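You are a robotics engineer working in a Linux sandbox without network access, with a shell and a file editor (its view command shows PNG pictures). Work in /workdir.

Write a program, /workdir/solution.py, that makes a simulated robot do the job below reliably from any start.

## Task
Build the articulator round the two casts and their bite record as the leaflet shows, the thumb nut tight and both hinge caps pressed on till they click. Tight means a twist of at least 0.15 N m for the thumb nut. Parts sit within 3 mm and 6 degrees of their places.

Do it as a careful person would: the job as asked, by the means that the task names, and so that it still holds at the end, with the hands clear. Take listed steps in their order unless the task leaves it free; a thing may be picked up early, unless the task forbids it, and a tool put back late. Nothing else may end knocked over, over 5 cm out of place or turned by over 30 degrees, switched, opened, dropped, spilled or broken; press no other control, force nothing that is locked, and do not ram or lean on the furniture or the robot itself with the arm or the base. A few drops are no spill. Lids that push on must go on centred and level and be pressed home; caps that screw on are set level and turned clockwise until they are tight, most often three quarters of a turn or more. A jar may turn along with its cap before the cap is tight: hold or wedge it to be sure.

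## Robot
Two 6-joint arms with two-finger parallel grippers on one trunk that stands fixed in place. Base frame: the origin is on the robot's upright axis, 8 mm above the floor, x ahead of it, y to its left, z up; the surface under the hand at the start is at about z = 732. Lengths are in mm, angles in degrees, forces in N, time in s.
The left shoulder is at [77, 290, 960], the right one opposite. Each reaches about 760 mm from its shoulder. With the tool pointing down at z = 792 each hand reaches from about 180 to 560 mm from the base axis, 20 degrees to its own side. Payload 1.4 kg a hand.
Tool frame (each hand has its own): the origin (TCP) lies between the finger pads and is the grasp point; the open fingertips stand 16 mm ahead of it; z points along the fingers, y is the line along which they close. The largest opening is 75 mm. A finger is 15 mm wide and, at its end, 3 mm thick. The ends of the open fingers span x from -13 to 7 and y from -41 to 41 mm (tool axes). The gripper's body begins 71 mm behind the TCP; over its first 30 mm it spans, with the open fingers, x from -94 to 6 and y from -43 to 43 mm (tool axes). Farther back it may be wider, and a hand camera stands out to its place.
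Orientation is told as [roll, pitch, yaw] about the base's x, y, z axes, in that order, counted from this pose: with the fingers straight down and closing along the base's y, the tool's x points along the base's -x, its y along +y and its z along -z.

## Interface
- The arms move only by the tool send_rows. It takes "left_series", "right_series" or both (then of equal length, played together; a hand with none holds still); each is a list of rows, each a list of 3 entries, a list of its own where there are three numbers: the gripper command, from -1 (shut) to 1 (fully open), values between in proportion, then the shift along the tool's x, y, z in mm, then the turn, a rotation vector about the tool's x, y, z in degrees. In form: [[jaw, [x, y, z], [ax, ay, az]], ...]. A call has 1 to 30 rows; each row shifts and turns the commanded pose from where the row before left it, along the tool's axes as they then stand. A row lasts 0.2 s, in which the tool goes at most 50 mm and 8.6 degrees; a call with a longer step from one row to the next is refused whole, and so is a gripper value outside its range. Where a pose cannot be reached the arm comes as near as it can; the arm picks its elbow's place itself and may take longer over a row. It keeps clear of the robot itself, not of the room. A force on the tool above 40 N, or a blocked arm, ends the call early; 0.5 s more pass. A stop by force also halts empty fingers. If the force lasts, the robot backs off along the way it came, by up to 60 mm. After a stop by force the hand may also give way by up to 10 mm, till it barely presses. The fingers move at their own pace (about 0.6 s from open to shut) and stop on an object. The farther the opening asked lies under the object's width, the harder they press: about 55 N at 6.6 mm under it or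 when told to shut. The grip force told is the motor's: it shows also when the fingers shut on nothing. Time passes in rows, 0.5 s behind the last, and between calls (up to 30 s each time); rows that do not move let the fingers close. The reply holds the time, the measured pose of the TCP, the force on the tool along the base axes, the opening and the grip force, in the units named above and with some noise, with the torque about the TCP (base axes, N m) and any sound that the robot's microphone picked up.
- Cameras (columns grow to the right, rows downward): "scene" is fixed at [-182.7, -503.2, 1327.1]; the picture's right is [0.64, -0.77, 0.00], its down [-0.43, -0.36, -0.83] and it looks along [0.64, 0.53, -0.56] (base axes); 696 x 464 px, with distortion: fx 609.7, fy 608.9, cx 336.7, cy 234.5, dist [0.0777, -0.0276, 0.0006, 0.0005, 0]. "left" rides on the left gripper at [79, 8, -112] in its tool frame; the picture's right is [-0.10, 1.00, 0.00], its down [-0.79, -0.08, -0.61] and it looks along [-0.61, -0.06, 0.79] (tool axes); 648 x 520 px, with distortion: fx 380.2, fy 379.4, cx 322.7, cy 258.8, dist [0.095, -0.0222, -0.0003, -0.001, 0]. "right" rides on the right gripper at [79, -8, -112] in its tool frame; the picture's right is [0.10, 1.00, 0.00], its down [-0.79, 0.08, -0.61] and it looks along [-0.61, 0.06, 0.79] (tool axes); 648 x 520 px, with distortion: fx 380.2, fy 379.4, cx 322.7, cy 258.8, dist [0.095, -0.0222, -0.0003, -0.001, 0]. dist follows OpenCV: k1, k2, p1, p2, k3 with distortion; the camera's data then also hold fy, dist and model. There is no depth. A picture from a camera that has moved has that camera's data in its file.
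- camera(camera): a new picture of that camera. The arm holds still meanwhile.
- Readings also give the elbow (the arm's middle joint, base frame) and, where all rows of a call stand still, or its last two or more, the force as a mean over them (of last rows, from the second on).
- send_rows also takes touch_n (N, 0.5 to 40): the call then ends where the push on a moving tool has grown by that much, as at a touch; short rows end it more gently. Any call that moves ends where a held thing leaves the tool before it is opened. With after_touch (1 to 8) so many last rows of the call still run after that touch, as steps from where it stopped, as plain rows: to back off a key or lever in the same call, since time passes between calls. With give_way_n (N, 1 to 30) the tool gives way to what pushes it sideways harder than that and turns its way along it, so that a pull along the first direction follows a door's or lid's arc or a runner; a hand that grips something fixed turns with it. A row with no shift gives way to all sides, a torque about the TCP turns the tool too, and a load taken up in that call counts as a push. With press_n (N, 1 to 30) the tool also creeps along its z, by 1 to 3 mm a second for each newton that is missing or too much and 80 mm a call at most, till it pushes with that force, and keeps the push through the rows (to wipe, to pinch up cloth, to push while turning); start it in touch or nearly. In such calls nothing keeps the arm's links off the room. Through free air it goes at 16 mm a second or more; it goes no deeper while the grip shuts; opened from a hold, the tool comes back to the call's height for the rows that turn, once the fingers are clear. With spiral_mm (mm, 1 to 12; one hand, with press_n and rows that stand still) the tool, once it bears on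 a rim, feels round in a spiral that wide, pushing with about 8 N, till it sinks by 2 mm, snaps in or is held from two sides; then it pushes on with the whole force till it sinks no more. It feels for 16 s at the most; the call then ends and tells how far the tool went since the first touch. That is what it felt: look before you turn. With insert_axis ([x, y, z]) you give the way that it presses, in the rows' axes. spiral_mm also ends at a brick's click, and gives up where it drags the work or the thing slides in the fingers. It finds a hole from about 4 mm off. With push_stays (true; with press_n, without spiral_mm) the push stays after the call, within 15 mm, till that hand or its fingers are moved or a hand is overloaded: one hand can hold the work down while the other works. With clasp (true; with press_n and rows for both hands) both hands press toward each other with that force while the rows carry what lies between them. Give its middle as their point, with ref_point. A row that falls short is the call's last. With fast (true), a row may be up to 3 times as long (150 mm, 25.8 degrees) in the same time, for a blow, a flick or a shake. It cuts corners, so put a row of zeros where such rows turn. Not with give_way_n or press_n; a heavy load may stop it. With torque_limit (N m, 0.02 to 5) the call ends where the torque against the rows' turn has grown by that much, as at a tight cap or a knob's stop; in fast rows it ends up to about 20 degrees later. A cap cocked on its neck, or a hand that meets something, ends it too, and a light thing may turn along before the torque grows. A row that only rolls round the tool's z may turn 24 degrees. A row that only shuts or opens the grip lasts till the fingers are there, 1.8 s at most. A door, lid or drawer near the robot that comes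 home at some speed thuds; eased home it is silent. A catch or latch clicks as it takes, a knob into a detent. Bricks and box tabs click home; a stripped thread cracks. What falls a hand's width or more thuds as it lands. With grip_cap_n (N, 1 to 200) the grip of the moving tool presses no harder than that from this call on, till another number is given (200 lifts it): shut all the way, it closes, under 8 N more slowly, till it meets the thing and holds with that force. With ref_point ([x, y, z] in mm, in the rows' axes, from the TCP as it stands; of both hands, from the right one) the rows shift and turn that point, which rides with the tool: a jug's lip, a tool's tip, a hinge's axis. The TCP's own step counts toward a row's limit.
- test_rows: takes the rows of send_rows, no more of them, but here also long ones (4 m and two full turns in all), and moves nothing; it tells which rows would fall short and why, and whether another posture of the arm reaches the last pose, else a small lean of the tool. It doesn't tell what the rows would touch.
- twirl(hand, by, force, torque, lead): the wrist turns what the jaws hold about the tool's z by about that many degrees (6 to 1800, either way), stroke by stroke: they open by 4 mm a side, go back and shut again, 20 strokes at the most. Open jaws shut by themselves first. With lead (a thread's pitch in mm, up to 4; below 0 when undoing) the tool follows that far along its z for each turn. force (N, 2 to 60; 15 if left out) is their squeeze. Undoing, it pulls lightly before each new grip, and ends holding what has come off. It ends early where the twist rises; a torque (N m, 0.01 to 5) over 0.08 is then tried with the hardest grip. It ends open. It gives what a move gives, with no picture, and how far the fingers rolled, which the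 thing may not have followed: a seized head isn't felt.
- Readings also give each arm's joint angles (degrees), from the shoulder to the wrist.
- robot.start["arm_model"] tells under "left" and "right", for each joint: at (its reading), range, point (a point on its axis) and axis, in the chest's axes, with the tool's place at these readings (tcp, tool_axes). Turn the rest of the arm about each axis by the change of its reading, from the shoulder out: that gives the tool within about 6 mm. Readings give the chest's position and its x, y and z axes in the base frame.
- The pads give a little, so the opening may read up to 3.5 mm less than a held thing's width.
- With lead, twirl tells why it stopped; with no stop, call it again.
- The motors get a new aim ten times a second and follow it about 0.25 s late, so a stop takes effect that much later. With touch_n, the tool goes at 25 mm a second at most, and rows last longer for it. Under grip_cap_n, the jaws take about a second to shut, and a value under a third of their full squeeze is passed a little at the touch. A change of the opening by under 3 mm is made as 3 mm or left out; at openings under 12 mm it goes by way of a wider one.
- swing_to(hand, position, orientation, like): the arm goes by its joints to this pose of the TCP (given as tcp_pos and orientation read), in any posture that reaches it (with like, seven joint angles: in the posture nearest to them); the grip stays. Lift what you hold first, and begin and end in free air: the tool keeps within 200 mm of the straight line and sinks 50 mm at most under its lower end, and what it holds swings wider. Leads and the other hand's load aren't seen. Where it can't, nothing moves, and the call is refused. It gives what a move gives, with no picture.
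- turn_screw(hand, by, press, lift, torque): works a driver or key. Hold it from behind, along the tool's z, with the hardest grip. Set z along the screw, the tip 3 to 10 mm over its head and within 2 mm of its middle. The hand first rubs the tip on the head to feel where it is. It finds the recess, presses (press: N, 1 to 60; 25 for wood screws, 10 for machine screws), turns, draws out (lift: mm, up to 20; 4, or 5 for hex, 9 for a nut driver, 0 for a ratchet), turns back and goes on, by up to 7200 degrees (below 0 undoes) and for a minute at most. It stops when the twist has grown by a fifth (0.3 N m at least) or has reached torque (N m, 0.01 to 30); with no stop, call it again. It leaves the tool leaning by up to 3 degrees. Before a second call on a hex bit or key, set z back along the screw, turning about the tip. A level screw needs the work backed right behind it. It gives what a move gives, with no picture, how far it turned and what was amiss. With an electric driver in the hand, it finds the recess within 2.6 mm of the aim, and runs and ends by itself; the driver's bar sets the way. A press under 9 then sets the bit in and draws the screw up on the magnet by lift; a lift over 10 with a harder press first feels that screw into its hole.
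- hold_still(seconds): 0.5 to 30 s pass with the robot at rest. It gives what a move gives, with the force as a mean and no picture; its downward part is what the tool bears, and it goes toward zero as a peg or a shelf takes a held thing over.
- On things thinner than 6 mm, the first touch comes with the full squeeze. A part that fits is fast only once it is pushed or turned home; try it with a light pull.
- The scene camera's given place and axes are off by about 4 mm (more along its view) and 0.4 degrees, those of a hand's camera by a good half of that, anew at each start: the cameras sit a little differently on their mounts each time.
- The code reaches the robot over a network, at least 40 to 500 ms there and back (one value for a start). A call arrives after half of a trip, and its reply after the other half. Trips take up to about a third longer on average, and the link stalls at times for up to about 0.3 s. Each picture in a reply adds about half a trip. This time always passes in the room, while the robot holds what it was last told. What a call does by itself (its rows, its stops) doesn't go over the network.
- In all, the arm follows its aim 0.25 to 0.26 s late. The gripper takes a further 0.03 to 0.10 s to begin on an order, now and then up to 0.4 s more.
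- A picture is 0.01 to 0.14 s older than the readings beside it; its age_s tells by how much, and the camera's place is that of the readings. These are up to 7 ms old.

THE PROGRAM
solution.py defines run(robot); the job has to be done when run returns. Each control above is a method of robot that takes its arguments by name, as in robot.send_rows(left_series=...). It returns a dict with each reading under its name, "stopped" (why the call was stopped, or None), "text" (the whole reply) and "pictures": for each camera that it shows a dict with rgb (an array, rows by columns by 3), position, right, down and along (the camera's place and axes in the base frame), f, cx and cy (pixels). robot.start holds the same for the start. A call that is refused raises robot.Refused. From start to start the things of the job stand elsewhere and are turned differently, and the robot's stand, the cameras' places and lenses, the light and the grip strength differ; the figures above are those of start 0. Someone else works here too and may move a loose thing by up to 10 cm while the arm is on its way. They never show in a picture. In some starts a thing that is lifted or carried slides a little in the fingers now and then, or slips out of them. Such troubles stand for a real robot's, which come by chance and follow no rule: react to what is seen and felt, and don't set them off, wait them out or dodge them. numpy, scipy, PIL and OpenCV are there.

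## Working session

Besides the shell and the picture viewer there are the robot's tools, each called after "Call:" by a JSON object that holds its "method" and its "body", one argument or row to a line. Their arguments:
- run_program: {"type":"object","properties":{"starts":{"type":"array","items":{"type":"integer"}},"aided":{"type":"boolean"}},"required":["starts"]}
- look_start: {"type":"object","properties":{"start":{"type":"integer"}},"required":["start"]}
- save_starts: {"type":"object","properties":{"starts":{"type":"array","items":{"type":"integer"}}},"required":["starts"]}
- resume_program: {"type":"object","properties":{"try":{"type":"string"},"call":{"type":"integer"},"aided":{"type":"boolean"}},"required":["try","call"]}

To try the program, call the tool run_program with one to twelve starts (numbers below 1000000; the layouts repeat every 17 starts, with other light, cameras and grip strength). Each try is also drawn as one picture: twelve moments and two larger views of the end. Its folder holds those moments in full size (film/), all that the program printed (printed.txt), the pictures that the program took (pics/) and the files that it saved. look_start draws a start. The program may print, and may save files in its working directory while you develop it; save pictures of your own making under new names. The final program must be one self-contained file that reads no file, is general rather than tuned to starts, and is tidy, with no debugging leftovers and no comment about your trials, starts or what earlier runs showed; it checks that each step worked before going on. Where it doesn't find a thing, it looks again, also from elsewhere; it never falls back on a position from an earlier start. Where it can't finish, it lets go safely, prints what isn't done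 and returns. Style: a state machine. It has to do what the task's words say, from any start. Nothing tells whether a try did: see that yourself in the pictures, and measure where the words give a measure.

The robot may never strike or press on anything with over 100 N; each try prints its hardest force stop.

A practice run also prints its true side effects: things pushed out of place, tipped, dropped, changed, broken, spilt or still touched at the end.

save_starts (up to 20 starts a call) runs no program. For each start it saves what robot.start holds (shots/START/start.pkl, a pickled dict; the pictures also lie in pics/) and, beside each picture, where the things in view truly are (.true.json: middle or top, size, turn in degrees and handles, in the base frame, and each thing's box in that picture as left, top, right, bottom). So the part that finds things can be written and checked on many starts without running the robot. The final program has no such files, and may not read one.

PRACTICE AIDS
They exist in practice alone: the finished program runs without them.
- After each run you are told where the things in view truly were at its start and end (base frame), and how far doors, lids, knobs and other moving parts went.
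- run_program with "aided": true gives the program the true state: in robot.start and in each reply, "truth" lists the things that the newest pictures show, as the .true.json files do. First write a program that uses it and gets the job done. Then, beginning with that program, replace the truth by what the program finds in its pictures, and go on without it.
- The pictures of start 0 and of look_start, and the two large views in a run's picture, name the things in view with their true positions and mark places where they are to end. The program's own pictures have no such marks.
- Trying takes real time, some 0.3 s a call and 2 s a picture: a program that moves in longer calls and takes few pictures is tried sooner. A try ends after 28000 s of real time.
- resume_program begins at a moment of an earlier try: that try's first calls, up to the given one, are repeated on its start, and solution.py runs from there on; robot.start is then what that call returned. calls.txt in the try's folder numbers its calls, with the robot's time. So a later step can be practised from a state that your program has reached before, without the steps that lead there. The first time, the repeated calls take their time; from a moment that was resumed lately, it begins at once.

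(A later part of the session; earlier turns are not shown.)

View /tmp/m.png

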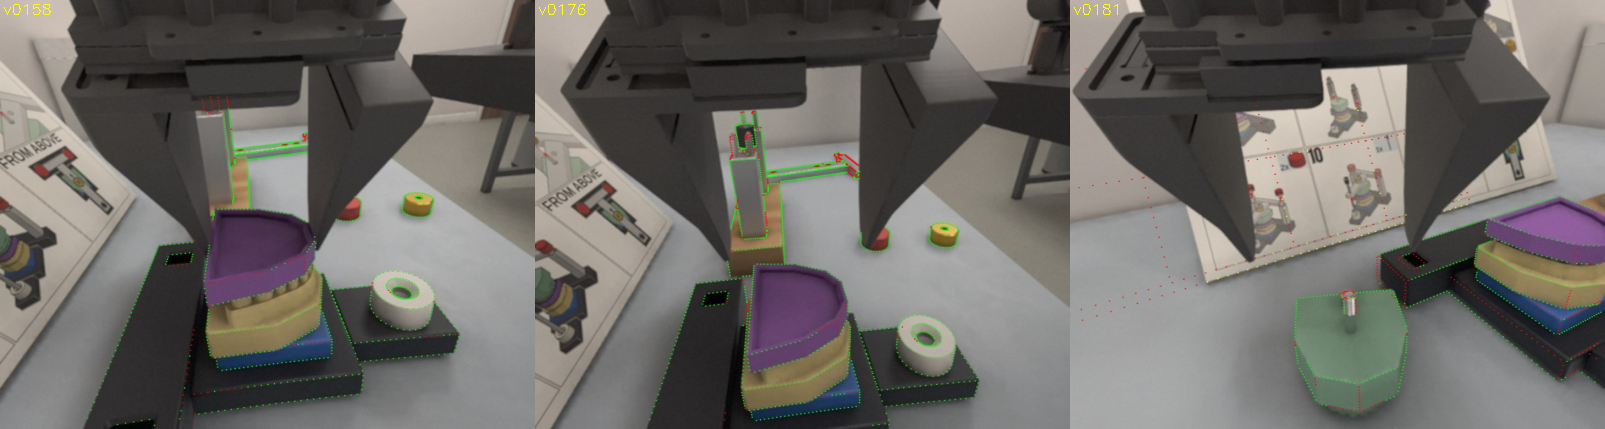

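```bash
cd /workdir && wc -l src/*.py dev/*.py
```

```text
   101 src/a_geometry.py
   126 src/b_shape.py
   173 src/c_parts.py
   228 src/d_view.py
    63 src/e_kinematics.py
   124 src/f_belief.py
   173 src/g_hand.py
   272 src/h_world.py
   234 src/i_planner.py
   300 src/j_job.py
    75 dev/base0.py
     8 dev/build.py
    34 dev/calib.py
    11 dev/closeups.py
     6 dev/ed.py
    30 dev/fit_arm.py
    28 dev/fit_finger.py
    29 dev/fit_frame.py
    22 dev/fit_leaf.py
    78 dev/fit_parts.py
    21 dev/joints.py
     5 dev/lib.py
    16 dev/mont.py
    44 dev/plan_test.py
     8 dev/plot.py
    70 dev/replay.py
    87 dev/tools.py
    31 dev/truth.py
   120 dev/wrapper.py
    17 dev/x_fine.py
    47 dev/x_nut.py
    46 dev/x_nut2.py
     2 dev/x_res.py
  2629 total
```

```bash
cd /workdir && cat src/j_job.py
```

```text
# ---------------------------------------------------------------------------
# The job: each state does one thing, checks it, and names the state to follow
# ---------------------------------------------------------------------------

VIEWPOINTS = ((330, 90, 1005, 15), (380, 60, 1010, 28), (290, 80, 990, 0), (290, 300, 990, 0), (370, 290, 1030, 27))
PECKS = [(0, 0), (0, 0)] + [radius * rot("z", angle)[:2, 0] for radius, angle in
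                            zip((0.9,) * 4 + (1.4,) * 4 + (2.0,) * 4, (0, 180, 90, 270, 45, 225, 135, 315, 0, 180, 90, 270))]
DIP = np.array([0, 0.45, 0, 0, 0, 0])
MOST_SETBACKS = 8
MOST_TURNS = 12
BEARING_DOWN = 8.0  # N
TIGHT = 0.25        # N m beyond the joints' friction


class Job:
    def __init__(self, robot):
        self.robot, self.world = robot, World(robot)
        self.part = self.move = self.hand = None
        self.setbacks = {}

    def run(self):
        state = self.prepare
        while state:
            try:
                state = state()
            except (Setback, self.robot.Refused) as trouble:
                state = self.set_back(state, trouble)

    def set_back(self, state, trouble):
        print(f"{state.__name__}, {self.part.name if self.part else 'bench'}: {trouble}")
        self.setbacks[self.part] = self.setbacks.get(self.part, 0) + 1
        return self.recover if self.setbacks[self.part] <= MOST_SETBACKS else self.finish

    # Helpers

    @property
    def held(self):
        return self.part if self.hand and self.part and self.part.parent is self.hand.tool else None

    @property
    def target(self):
        if self.move.stopover:
            return self.move.stopover[0].placed @ self.move.stopover[1]
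        return self.world.seat_of(self.part)

    @property
    def mouth(self):
        return 0 if self.move.stopover and self.move.stopover[0] is self.world.bench else self.part.kind.mouth

    @property
    def lead(self):
        return apply(self.part.rest, self.part.kind.lead)

    @property
    def height(self):
        return apply(inverse(self.target) @ self.part.placed, self.part.kind.lead)[2] - self.part.kind.lead[2]

    def holding_at(self, height, aside=(0, 0)):
        return shifted(self.target, (*aside, height)) @ inverse(self.part.rest)

    def travel(self, hand, joints):
        if not hand.in_step:
            hand.synchronise()
        if np.abs(joints - hand.joints).max() > 1:
            held = self.held if hand is self.hand else None
            for leg in Room(self.world, hand, held).way(joints, held):
                hand.follow(leg)

    def take_over(self, hand):
        self.travel(hand.other, PARKED)
        self.hand = hand

    def rise(self, by):
        self.hand.follow(self.hand.line(self.hand.joints, Room(self.world, self.hand).above(self.hand.tool.placed, by, 0), 6))

    def take_hold(self):
        """From now on the part rides with the tool; the fingers have squared and centred it."""
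        part, move, tool = self.part, self.move, self.hand.tool
        missed = to_twist(inverse(tool.placed @ pose(PAD)) @ part.placed @ move.pick @ pose(PAD))
        rest = pose(PAD) @ from_twist(missed * [1, 0, 1, 0, 1, 0]) @ pose(-PAD) @ inverse(move.place)
        carry = adjoint(inverse(rest) @ pose(PAD))
        part.attach(tool, rest, carry @ spread([0.6, 0.4, 0.5], [0.7, 1.5, 0.8]) @ carry.T)

    def give_up_hold(self):
        parent = self.move.stopover[0] if self.move.stopover else self.world.frame
        self.part.attach(parent, inverse(parent.placed) @ self.part.placed, spread([0.6, 0.6, 1.0], 1.2))

    # States

    def prepare(self):
        for hand in self.world.hands:
            self.travel(hand, PARKED)
            for opening in (WIDE_OPEN / 2, WIDE_OPEN):
                hand.set_jaws(opening)
                self.world.study_fingers(hand)
        return self.survey

    def survey(self):
        world = self.world
        for hand in world.hands:
            self.take_over(hand)
            for x, y, z, tilt in VIEWPOINTS:
                self.travel(hand, hand.joints_for(pose((x, SIDE[hand.name] * y, z), rot("y", -tilt) @ DOWNWARD)))
                world.look(hand)
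        if not world.frame.found:
            raise Setback("the frame is not to be seen")
        return self.choose

    def choose(self):
        self.part = next((part for part in self.world.parts if not part.seated), None)
        return self.plan if self.part else self.finish

    def plan(self):
        if not (self.part.found and self.world.frame.found):
            raise Setback("it is not to be seen")
        self.move = Planner(self.world, self.part).next_move()
        return self.approach

    def approach(self):
        part, move = self.part, self.move
        self.take_over(move.hand)
        self.hand.set_jaws(move.opening)
        planned = part.placed
        self.travel(self.hand, self.hand.joints_for(shifted(planned @ move.pick, hover(part, move.grip) * UP)))
        if part not in self.world.look(self.hand):
            part.found = False
            raise Setback("it is no longer there")
        change = to_twist(inverse(planned) @ part.placed)
        return self.plan if norm(change[:3]) > 6 or norm(change[3:]) > np.radians(8) else self.grip

    def grip(self):
        part, move, hand = self.part, self.move, self.hand
        hand.settle(shifted(part.placed @ move.pick, (hover(part, move.grip) - 2) * UP), slack=4)
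        hand.glide(shifted(part.placed @ move.pick, 5 * UP), 6)
        if part not in self.world.look(hand):
            raise Setback("it is not between the fingers")
        hand.settle(part.placed @ move.pick, slack=1.2)
        hand.set_jaws(0, part.kind.squeeze)
        if not -5 < hand.gap - move.grip.width < 4:
            raise Setback(f"the fingers closed to {hand.gap} mm")
        self.take_hold()
        return self.lift

    def lift(self):
        self.rise(40 if self.part.name in IN_STAND else 25)
        if self.part not in self.world.look(self.hand):
            raise Setback("it did not come up with the fingers")
        return self.carry

    def carry(self):
        self.travel(self.hand, self.hand.joints_for(self.holding_at(self.mouth + 15)))
        return self.insert

    def insert(self):
        gate = self.mouth
        for aside in PECKS:
            self.align(gate, aside)
            if self.lower(gate, aside):
                return self.press if self.part.kind is CAP and not self.move.stopover else self.release
            gate = min(self.height, self.mouth)
        raise Setback("it does not go in")

    def align(self, gate, aside):
        """Poises the part so that a dip of the shoulder alone takes it through the height gate."""
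        def poised():
            return hand.tool_at(hand.joints_for(self.holding_at(gate, aside)) - DIP)

        hand = self.hand
        for _ in range(3):
            if self.part not in self.world.look(hand):
                raise Setback("it is not seen in the fingers")
            off = hand.missing(poised(), self.lead)
            hand.settle(poised(), self.lead, 1 if norm(off[:3]) < 6 else 3)
            if norm(off[:3]) < 6 and norm(off[3:]) < np.radians(2):
                return

    def lower(self, gate, aside):
        """Goes down in small steps, pushing only where the part stops; tells whether it got to its seat."""
        push, goal = 0.0, gate - 1
        while push < 6 and self.height > -4:
            before = self.height
            self.hand.creep(self.holding_at(goal, aside), self.lead, push, free=False)
            push = push + 2.5 if before - self.height < 1 else 0
            goal = self.height - np.clip(self.height + 1, 2.5, 5)
        self.hand.relax()
        self.world.jostle()
        return self.height < self.part.kind.proud + 1.6

    def press(self):
        hand = self.hand
        hand.set_jaws(0, 50)
        for force in range(8, 37, 4):
            lead = hand.lead_for(hand.joints, self.lead, -force * UP)
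            hand.send(np.linspace(hand.command, hand.joints + hand.load + lead, 4)[1:])
            if hand.heard("click"):
                self.part.fastened = True
                break
        hand.relax()
        return self.release

    def release(self):
        part, hand = self.part, self.hand
        self.give_up_hold()
        hand.set_jaws(self.move.opening)
        self.rise(hover(part, self.move.grip))
        return self.tighten if part.kind is NUT and not self.move.stopover else self.verify

    def tighten(self):
        nut, world = self.part, self.world
        hand, grasps = Planner(world, nut).stroke()
        self.take_over(hand)
        hand.set_jaws(self.move.opening)
        self.travel(hand, hand.joints_for(pose(nut.placed[:3, 3] + 24 * UP) @ grasps[len(grasps) // 2]))
        world.look(hand)
        hand.glide(pose(nut.placed[:3, 3] + 4 * UP) @ grasps[len(grasps) // 2])
        for _ in range(int(MOST_TURNS * 360 / STROKE_STEP / len(grasps))):
            back = [hand.joints_for(pose(nut.placed[:3, 3] + 2 * UP) @ grasp) for grasp in grasps]
            hand.follow(back[np.argmin(norm(back - hand.joints))::-1])
            world.jostle()
            world.belief.loosen(nut, spread([0, 0, 0.6], 0), 1.0)
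            if nut not in world.look(hand):
                raise Setback("it is not on the stud")
            hand.settle(pose(nut.placed[:3, 3] + 1.0 * UP) @ grasps[0], slack=2)
            hand.set_jaws(0, 35)
            if self.stroke(grasps):
                nut.fastened = self.twist()
            hand.relax()
            hand.set_jaws(self.move.opening)
            if nut.fastened:
                self.rise(24)
                return self.verify
        raise Setback("it does not get tight")

    def stroke(self, grasps):
        """Turns the nut, bearing down so that the cast does not turn along; tells whether the nut began to bind."""
        hand, start = self.hand, self.part.placed[:3, 3] + 1.0 * UP
        pull = np.clip(2 * (apply(self.world.frame.placed, self.part.seat[:3, 3]) - start), -3, 3) * [1, 1, 0] - 0.5 * UP
        shares = np.minimum(np.linspace(0, 3, len(grasps)), 1)
        path = [hand.joints_for(pose(start + share * pull) @ grasp) for share, grasp in zip(shares, grasps)]
        if self.height < 2.5:
            path = [joints for a, b in zip(path, path[1:]) for joints in (a, (a + b) / 2)]
        try:
            hand.follow([hand.joints] * 2 + path[1:], BEARING_DOWN, free=False, torque_limit=0.12)
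        except Setback as stop:
            if "torque" not in str(stop):
                raise
            return True
        return False

    def twist(self):
        """Twists the nut; tells whether it stands against the full twist."""
        hand, stood = self.hand, 0
        for _ in range(30):
            before, lead = hand.tool.placed, hand.lead_for(hand.joints, PAD, 0 * UP, -TIGHT)
            lead += hand.friction * np.tanh(lead / 0.3) * [0, 0, 0, 1, 1, 1] + hand.lead_for(hand.joints, PAD, -BEARING_DOWN * UP)
            hand.send([hand.joints + hand.load + lead] * 3)
            stood = stood + 1 if yaw_of(hand.tool.placed @ inverse(before)) > -0.25 else 0
            if stood == 2:
                return True
        return False

    def verify(self):
        part = self.part
        if part not in self.world.look(self.hand):
            part.found = False
            raise Setback("it is not where it was put")
        off = to_twist(inverse(self.target) @ part.placed)
        if norm(off[:3]) > 4 or norm(off[3:]) > np.radians(6):
            raise Setback(f"it sits {norm(off[:3]):.1f} mm and {np.degrees(norm(off[3:])):.1f} degrees off")
        part.seated = not self.move.stopover
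        return self.choose

    def recover(self):
        part, hand = self.part, self.hand
        if self.held:
            if hand.gap > 6 and part in self.world.look(hand):
                return self.finish
            part.attach(self.world.bench, inverse(self.world.bench.placed) @ part.placed, ANYWHERE)
            part.found = False
        hand.set_jaws(max(hand.gap + 10, 40))
        self.rise(30)
        return self.search if part and not part.found else self.finish

    def search(self):
        world, part = self.world, self.part
        for hand in sorted(world.hands, key=lambda hand: -SIDE[hand.name] * part.middle[1]):
            self.take_over(hand)
            hand.set_jaws(WIDE_OPEN)
            for x, y, z, tilt in VIEWPOINTS:
                self.travel(hand, hand.joints_for(pose((x, SIDE[hand.name] * y, z), rot("y", -tilt) @ DOWNWARD)))
                if part in world.look(hand):
                    return self.choose
        return self.finish

    def finish(self):
        return None


def run(robot):
    Job(robot).run()
```

```bash
cd /workdir && cat src/a_geometry.py src/b_shape.py src/c_parts.py
```

```text
import functools
import itertools
from dataclasses import dataclass, replace

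import cv2
import numpy as np
from scipy.spatial import ConvexHull
from scipy.spatial.distance import cdist
from scipy.spatial.transform import Rotation

# ---------------------------------------------------------------------------
# Poses are 4 x 4 matrices in mm; angles are in degrees, twists in mm and rad
# ---------------------------------------------------------------------------

UP = np.array([0.0, 0.0, 1.0])
DOWNWARD = np.diag([-1.0, 1.0, -1.0])


def rot(axis, degrees):
    c, s = np.cos(np.radians(degrees)), np.sin(np.radians(degrees))
    if axis == "x":
        return np.array([[1, 0, 0], [0, c, -s], [0, s, c]])
    if axis == "y":
        return np.array([[c, 0, s], [0, 1, 0], [-s, 0, c]])
    return np.array([[c, -s, 0], [s, c, 0], [0, 0, 1]])


def pose(position=(0, 0, 0), rotation=None):
    out = np.eye(4)
    out[:3, 3] = position
    if rotation is not None:
        out[:3, :3] = rotation
    return out


def upright(x, y, z, yaw=0.0):
    return pose((x, y, z), rot("z", yaw))


def inverse(a):
    return pose(-a[:3, :3].T @ a[:3, 3], a[:3, :3].T)


def apply(a, points):
    return np.asarray(points, float) @ a[:3, :3].T + a[:3, 3]


def shifted(a, shift):
    return pose(a[:3, 3] + shift, a[:3, :3])


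def from_twist(twist):
    return pose(twist[:3], cv2.Rodrigues(np.asarray(twist[3:], float))[0])


def to_twist(a):
    r = a[:3, :3]
    axis = np.array([r[2, 1] - r[1, 2], r[0, 2] - r[2, 0], r[1, 0] - r[0, 1]]) / 2
    sine, cosine = np.linalg.norm(axis), (np.trace(r) - 1) / 2
    if cosine < -0.9:
        return np.r_[a[:3, 3], Rotation.from_matrix(r).as_rotvec()]
    return np.concatenate([a[:3, 3], axis * (np.arctan2(sine, cosine) / max(sine, 1e-12))])


def skew(v):
    return np.array([[0, -v[2], v[1]], [v[2], 0, -v[0]], [-v[1], v[0], 0]])


def adjoint(a):
    """Carries a twist from the frame a into the frame that a is given in."""
    out = np.zeros((6, 6))
    out[:3, :3] = out[3:, 3:] = a[:3, :3]
    out[:3, 3:] = skew(a[:3, 3]) @ a[:3, :3]
    return out


def spread(mm, degrees):
    """Covariance of a twist from its standard deviations."""
    return np.diag(np.r_[np.ones(3) * mm, np.radians(np.ones(3) * degrees)] ** 2)


def yaw_of(a):
    return np.degrees(np.arctan2(a[1, 0] - a[0, 1], a[0, 0] + a[1, 1]))


def tilt_of(a):
    return np.degrees(np.arccos(np.clip(a[2, 2], -1, 1)))


def wrap(degrees, period=360.0):
    return (degrees + period / 2) % period - period / 2


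def norm(v):
    return np.linalg.norm(v, axis=-1)


def unit(v):
    return v / np.maximum(np.linalg.norm(v, axis=-1, keepdims=True), 1e-9)


# ---------------------------------------------------------------------------
# Shapes: unions of convex solids, with the edges that a camera can see
# ---------------------------------------------------------------------------

def rectangle(x0, x1, half_y, y=0.0):
    return np.array([[x0, y - half_y], [x1, y - half_y], [x1, y + half_y], [x0, y + half_y]], float)


def circle(radius, x=0.0, y=0.0, n=32):
    angles = np.arange(n) * 2 * np.pi / n
    return np.c_[x + radius * np.cos(angles), y + radius * np.sin(angles)]


def mirrored(half):
    """An outline from its left half, given from the rear to the front."""
    return np.array(list(half) + [(x, -y) for x, y in reversed(half) if y], float)


def halfspaces(points):
    return np.unique(ConvexHull(points).equations.round(5), axis=0)


def hidden(solids, eye, points, slack=0.4):
    """Which points have one of the convex solids between them and the eye."""
    out = np.zeros(len(points), bool)
    rays = points - eye
    for planes in solids:
        start = planes[:, :3] @ eye + planes[:, 3] + slack
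        rate = rays @ planes[:, :3].T
        rate[np.abs(rate) < 1e-9] = 1e-9
        t = -start / rate
        enter = np.where(rate < 0, t, 0).max(1)
        out |= enter < np.where(rate > 0, t, 1).min(1).clip(None, 1)
    return out


class Shape:
    def __init__(self, spacing=2.0, colour=None):
        self.spacing, self.colour = spacing, colour
        self.solids, self.corners = [], []
        self.samples = np.zeros((0, 16))

    def edge(self, a, b, n1, n2, radius, crease, weight, sunk=0.0):
        """Samples of an edge between two faces, rounded off by the radius, perhaps sunk into a solid."""
        length = norm(b - a)
        count = max(1, int(round((length - 2) / self.spacing)))
        margin = min(1.0 / length, 0.5)
        along = margin + (1 - 2 * margin) * (np.arange(count) + 0.5) / count
        core = a + along[:, None] * (b - a) - radius * (n1 + n2) / (1 + n1 @ n2)
        weight *= min(1.0, length / count / self.spacing)
        rest = np.r_[(b - a) / length, n1, n2, radius, crease * weight, weight, sunk]
        self.samples = np.vstack([self.samples, np.c_[core, np.tile(rest, (count, 1))]])

    def solid(self, points):
        self.solids.append(halfspaces(points))
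        self.corners.append(np.asarray(points, float))
        return self

    def prism(self, outline, z0, z1, radius=0.0, top=1.0, side=1.0, foot=1.0, crease=0.3, at=np.eye(4)):
        """An upright prism; top, side and foot are the weights of those edges."""
        n, axes = len(outline), at[:3, :3]
        low, high = (apply(at, np.c_[outline, np.full(n, z)]) for z in (z0, z1))
        normals = np.cross(unit(np.roll(low, -1, 0) - low), axes[:, 2])
        for i in range(n):
            j = (i + 1) % n
            if top:
                self.edge(high[i], high[j], axes[:, 2], normals[i], radius, crease, top)
            if foot:
                self.edge(low[i], low[j], -axes[:, 2], normals[i], radius, crease, foot)
            if side:
                sharp = normals[i - 1] @ normals[i] < 0.9
                self.edge(low[i], high[i], normals[i - 1], normals[i], radius * sharp, crease * sharp, side)
        return self.solid(np.vstack([low, high]))

    def hole(self, outline, z, weight=0.5, sunk=0.0):
        rim = np.c_[outline, np.full(len(outline), z - sunk)]
        for a, b in zip(rim, np.roll(rim, -1, 0)):
            self.edge(a, b, UP, np.cross(UP, unit(b - a)), 0.0, 1.0, weight, sunk)
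        return self

    def contour(self, points, outward, toward, weight=1.0):
        """A line that is an outline for any eye lying roughly in the direction toward."""
            side = unit(np.cross(b - a, toward))
            side *= np.sign(side @ outward)
            front = unit(np.cross(side, b - a))
            self.edge(a, b, unit(front + 0.1 * side), unit(0.1 * side - front), 0.0, 0.0, weight)
        return self

    def box(self):
        corners = np.vstack(self.corners)
        return np.array([corners.min(0), corners.max(0)])

    @property
    def middle(self):
        return self.box.mean(0)

    def radius(self):
        return norm(np.vstack(self.corners) - self.middle).max()

    def skin(self):
        """Some points all over the shape."""
        points = np.vstack(self.corners + [self.samples[:, :3]])
        return points[np.unique(np.round(points / 8), axis=0, return_index=True)[1]]

    def seen_from(self, eye):
        """Points, outward directions and weights of the edges seen from the eye."""
        s = self.samples
        to_eye = unit(eye - s[:, :3])
        facing1, facing2 = (s[:, 6:9] * to_eye).sum(1), (s[:, 9:12] * to_eye).sum(1)
        contour = facing1 * facing2 < 0
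        weight = np.where(contour, s[:, 14], s[:, 13] * (np.minimum(facing1, facing2) > 0.2))
        keep = weight > 0
        s, to_eye, contour, weight = s[keep], to_eye[keep], contour[keep], weight[keep]
        middle = unit(s[:, 6:9] + s[:, 9:12])
        across = unit(np.cross(s[:, 3:6], to_eye))
        across *= np.where((across * middle).sum(1) < 0, -1, 1)[:, None]
        points = s[:, :3] + s[:, 12:13] * np.where(contour[:, None], across, middle)
        lifted = points + (0.3 + 0.5 * s[:, 12:13]) * middle + 1.5 * to_eye + s[:, 15:] * UP
        keep = ~hidden(self.solids, eye, lifted, 0.05)
        return points[keep], s[keep, 3:6], across[keep], weight[keep], contour[keep]


# ---------------------------------------------------------------------------
# The gripper
# ---------------------------------------------------------------------------

FINGER_OUTER = np.array([(6.0, 2.8, 14.3), (6.16, 7.53, -12.72), (6.4, 23.14, -50.6)])
FINGER_INNER = np.array([(5.4, 0.03, 14.46), (-5.13, 0.0, 14.52), (-18.7, 0.08, -0.82), (-45.8, 1.96, -30.6)])
FINGER_SECTIONS = ((15, -5.3, 0, 2.8), (-13, -30, 0.5, 7.5), (-55, -69, 2, 25), (-70, -84, 2, 25))


def finger_outlines(gap):
    shape = Shape(1.5)
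    for side in (1, -1):
        outer, inner = ((line + [0, gap / 2, 0]) * [1, side, 1] for line in (FINGER_OUTER, FINGER_INNER))
        toward = unit(np.array([79, -side * gap / 2, -100.0]))
        tip = np.array([outer[0] + [0, 0.6 * side, 0.58], inner[0] + [0, -0.6 * side, 0.58]])
        shape.contour(outer, [0, side, 0], toward).contour(tip, UP, toward, 3).contour(inner, [0, -side, 0], toward)
    return shape


@functools.lru_cache(maxsize=None)
def gripper_shape(gap):
    shape = Shape()
    for side in (1, -1):
        for pair in zip(FINGER_SECTIONS, FINGER_SECTIONS[1:]):
            shape.solid([(x, side * (gap / 2 + y), z) for z, back, *ys in pair for x in (6.2, back) for y in ys])
    return shape.solid(list(itertools.product((-94, 6), (-50, 50), (-100, -67))))


# ---------------------------------------------------------------------------
# The parts. Each has its origin under its middle, x toward the hinge, z up
# ---------------------------------------------------------------------------

CAST = mirrored([(28.5, 29), (-1.5, 29), (-22.5, 19), (-28.5, 0)])
TEETH_OUTSIDE = mirrored([(18, 26.9), (0, 23.2), (-14, 17.7), (-20.7, 8), (-22.3, 0)])
TEETH_INSIDE = mirrored([(17, 15), (0, 11), (-10, 8), (-15, 4), (-17, 0)])
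UNSEEN = dict(top=0, side=0, foot=0)


def frame_shape():
    shape = Shape(3).prism(rectangle(47.6, 84, 74), 3.2, 28, 1.9, foot=0.7)
    shape.prism(rectangle(-30, 48.6, 36), 3.2, 18.3, 1.9, foot=0.7)
    shape.prism(rectangle(-84, -29, 20), 3.2, 18.4, 1.9, foot=0.7)
    shape.hole(rectangle(-12.3, 29.3, 16.45), 18.3, 0.3, 1.6).hole(circle(9.7, -63.1), 18.4, 0.3, 1.7)
    for y in (55.1, -55.1):
        shape.hole(rectangle(57.5, 74.1, 6.5, y), 28, 0.3, 1.5)
    return shape


def incisal_table_shape():
    shape = Shape().prism(circle(15), 7, 22, 1).prism(circle(9, n=12), 0, 7, **UNSEEN)
    return shape.hole(circle(7.9), 22, 0.3).hole(circle(4.9), 22, 0.3, 3.2)


def plate_shape():
    shape = Shape(2, "blue").prism(rectangle(-27, 27, 27), 8, 20, 1.7).prism(rectangle(-20, 20, 16), 0, 8, **UNSEEN)
    return shape.hole(rectangle(-18.7, 18.7, 14.5), 20, 0.3, 1.8)


def lower_cast_shape():
    shape = Shape(2, "yellow").prism(CAST, 8, 23.4, 0.5, crease=0.5).prism(rectangle(-18, 18, 14), 0, 8, **UNSEEN)
    for a, b, c, d in zip(TEETH_OUTSIDE, TEETH_OUTSIDE[1:], TEETH_INSIDE, TEETH_INSIDE[1:]):
        shape.solid([(*corner, z) for corner in (a, b, c, d) for z in (23.4, 39.1)])
        a, b = np.r_[a, 39.1], np.r_[b, 39.1]
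        shape.edge(a, b, UP, np.cross(unit(b - a), UP), 2.6, 0, 0.3)
    return shape


def record_shape():
    outline = mirrored([(24, 31.4), (-0.3, 27.1), (-17, 18.2), (-23.9, 7.3)])
    return Shape(2, "purple").prism(outline, 0, 11, 0.1, crease=0.2)


def upper_cast_shape():
    shape = Shape(2, "green").prism(CAST, 16.5, 36, 0.5, crease=0.5).prism(TEETH_OUTSIDE, 0, 16.5, **UNSEEN)
    shape.prism(circle(2.95, 0.6, n=16), 46, 59.6, foot=0, top=0.3, side=0.3)
    return shape.prism(circle(3, 19.6, n=16), 41.6, 42.6, foot=0, side=0, top=0.2, crease=1)


def post_shape():
    shape = Shape().prism(rectangle(-11, 11, 9), 20, 96, 1.3, crease=0.5, foot=0.5)
    shape.prism(rectangle(-8, 8, 6), 0, 20, 0.5, top=0, side=0.5, foot=0.3)
    angles = np.linspace(-1.05, 1.05, 8)
    for side in (1, -1):
        shape.prism(side * 9 * np.c_[np.cos(angles), np.sin(angles)], 96, 112, foot=0, top=0.3, side=0.6)
    return shape


def arm_shape():
    shape = Shape().prism(rectangle(-75, 60, 13), 0.6, 12, 1.6, foot=0.5, crease=0.5)
    shape.prism(rectangle(59.2, 75, 45), 0, 12, 1.6, foot=0.5, crease=0.5)
    for ends in ((45, 67), (-67, -45)):
        shape.prism(circle(3.8, n=16), *ends, top=0.3, side=0.3, foot=0.3, crease=0, at=pose((67, 0, 6), rot("x", -90)))
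    for radius, x in ((3.85, 29), (3.85, 10), (4.5, -61.7)):
        shape.hole(circle(radius, x, n=16), 12, 1.5)
    return shape


def pin_shape():
    shape = Shape().prism(circle(8.9), 94, 114, 0.8, crease=0)
    return shape.prism(circle(4, n=16), 0, 95, top=0, foot=0, side=0.7)


def leaflet_shape():
    board = pose((-96, 0, 2), rot("y", -60))
    shape = Shape(8).prism(rectangle(0, 297, 210), -3.5, 0, crease=0, at=board)
    lines = [[(x, -201, 0), (x, 201, 0)] for x in (7.5, 93, 180, 266.5)]
    lines += [[(7.5, y, 0), (266.5, y, 0)] for y in (-201, -101, 0, 101, 201)]
    for line in lines:
        shape.contour(apply(board, line), [1, 1, 1], board[:3, 2], 0.5)
    return shape.prism(rectangle(-90, 96, 200), 0, 3, **UNSEEN)


@dataclass(frozen=True)
class Grip:
    """The fingers close across the part, turned by yaw, at x, with their tips at the height low."""
    width: float
    low: float
    x: float = 0.0
    yaw: float = 0.0
    cost: float = 0.0


def both_ways(*grips):
    return tuple(replace(grip, yaw=grip.yaw + turn) for grip in grips for turn in (0, 180))


@dataclass(frozen=True, eq=False)
class Kind:
    shape: Shape
    colour: str = None
    period: float = 360.0       # the turn after which it looks the same; ROUND for any turn
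    grips: tuple = ()
    squeeze: float = 25.0       # N
    mouth: float = 8.0          # how far above its seat it first meets what takes it
    lead: tuple = (0, 0, 0)     # the point of it that goes in first
    proud: float = 0.0          # how far above its seat it may stand before it is screwed or pressed home


ROUND = 15.0
FRAME = Kind(frame_shape(), "black")
LEAFLET = Kind(leaflet_shape())
STAND = Kind(Shape(3, "wood").prism(rectangle(-25, 25, 75), 0.2, 30, 1.5), "wood", 180)
INCISAL_TABLE = Kind(incisal_table_shape(), "white", ROUND, (Grip(30, 10),), mouth=7)
PLATE = Kind(plate_shape(), "blue", 180, (Grip(54, 10.5), Grip(54, 10.5, yaw=90, cost=0.3)))
LOWER_CAST = Kind(lower_cast_shape(), "yellow", 360, both_ways(Grip(58, 11, x=7), Grip(57, 11, yaw=90, cost=1)), 35)
RECORD = Kind(record_shape(), "purple", 360, both_ways(Grip(48, 2.2, yaw=90), Grip(59, 2.2, x=8, cost=1)), 15, 3.5)
UPPER_CAST = Kind(upper_cast_shape(), "green", 360,
                  both_ways(Grip(58, 20, x=7), Grip(57, 20, yaw=90, cost=1)), 35, 3.5)
POST = Kind(post_shape(), None, 180, (Grip(18, 72), Grip(22, 72, yaw=90)), 40, 20)
ARM = Kind(arm_shape(), None, 360, both_ways(Grip(26, 2.5, x=19)), 50, 24, (10, 0, 0))
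NUT = Kind(Shape(2, "brass").prism(circle(12.25), -0.6, 14.4, 1.1, crease=0).hole(circle(3.3, n=16), 14.2, 1),
           "brass", ROUND, (Grip(24, 3),), 25, 12, proud=7)
CAP = Kind(Shape(2, "red").prism(circle(13.9), 0, 14.9, 0.6, crease=0), "red", ROUND, (Grip(27, 3.5),), 30, 8, proud=5)
PIN = Kind(pin_shape(), None, ROUND, (Grip(18, 97),), 35, 92)

# The leaflet's steps: each part's name and kind, its seat on the frame, and what it goes onto.
STEPS = (
    ("incisal table", INCISAL_TABLE, (-63, 0, 10.3), "frame"),
    ("mounting plate", PLATE, (8.8, 0, 10), "frame"),
    ("lower cast", LOWER_CAST, (8.5, 0, 22), "mounting plate"),
    ("bite record", RECORD, (7, 0, 58.5), "lower cast"),
    ("upper cast", UPPER_CAST, (8.5, 0, 65.5), "bite record"),
    ("left post", POST, (66, 55, 8), "frame"),
    ("right post", POST, (66, -55, 8), "frame"),
    ("arm", ARM, (-1, 0, 102), "upper cast"),
    ("thumb nut", NUT, (9, 0, 114), "upper cast"),
    ("left cap", CAP, (66, 55, 115.3), "left post"),
    ("right cap", CAP, (66, -55, 115.3), "right post"),
    ("incisal pin", PIN, (-63, 0, 26), "arm"),
)
IN_STAND = {"left post": (0, 50, 10), "right post": (0, -50, 10), "incisal pin": (0, 0, 5)}
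```

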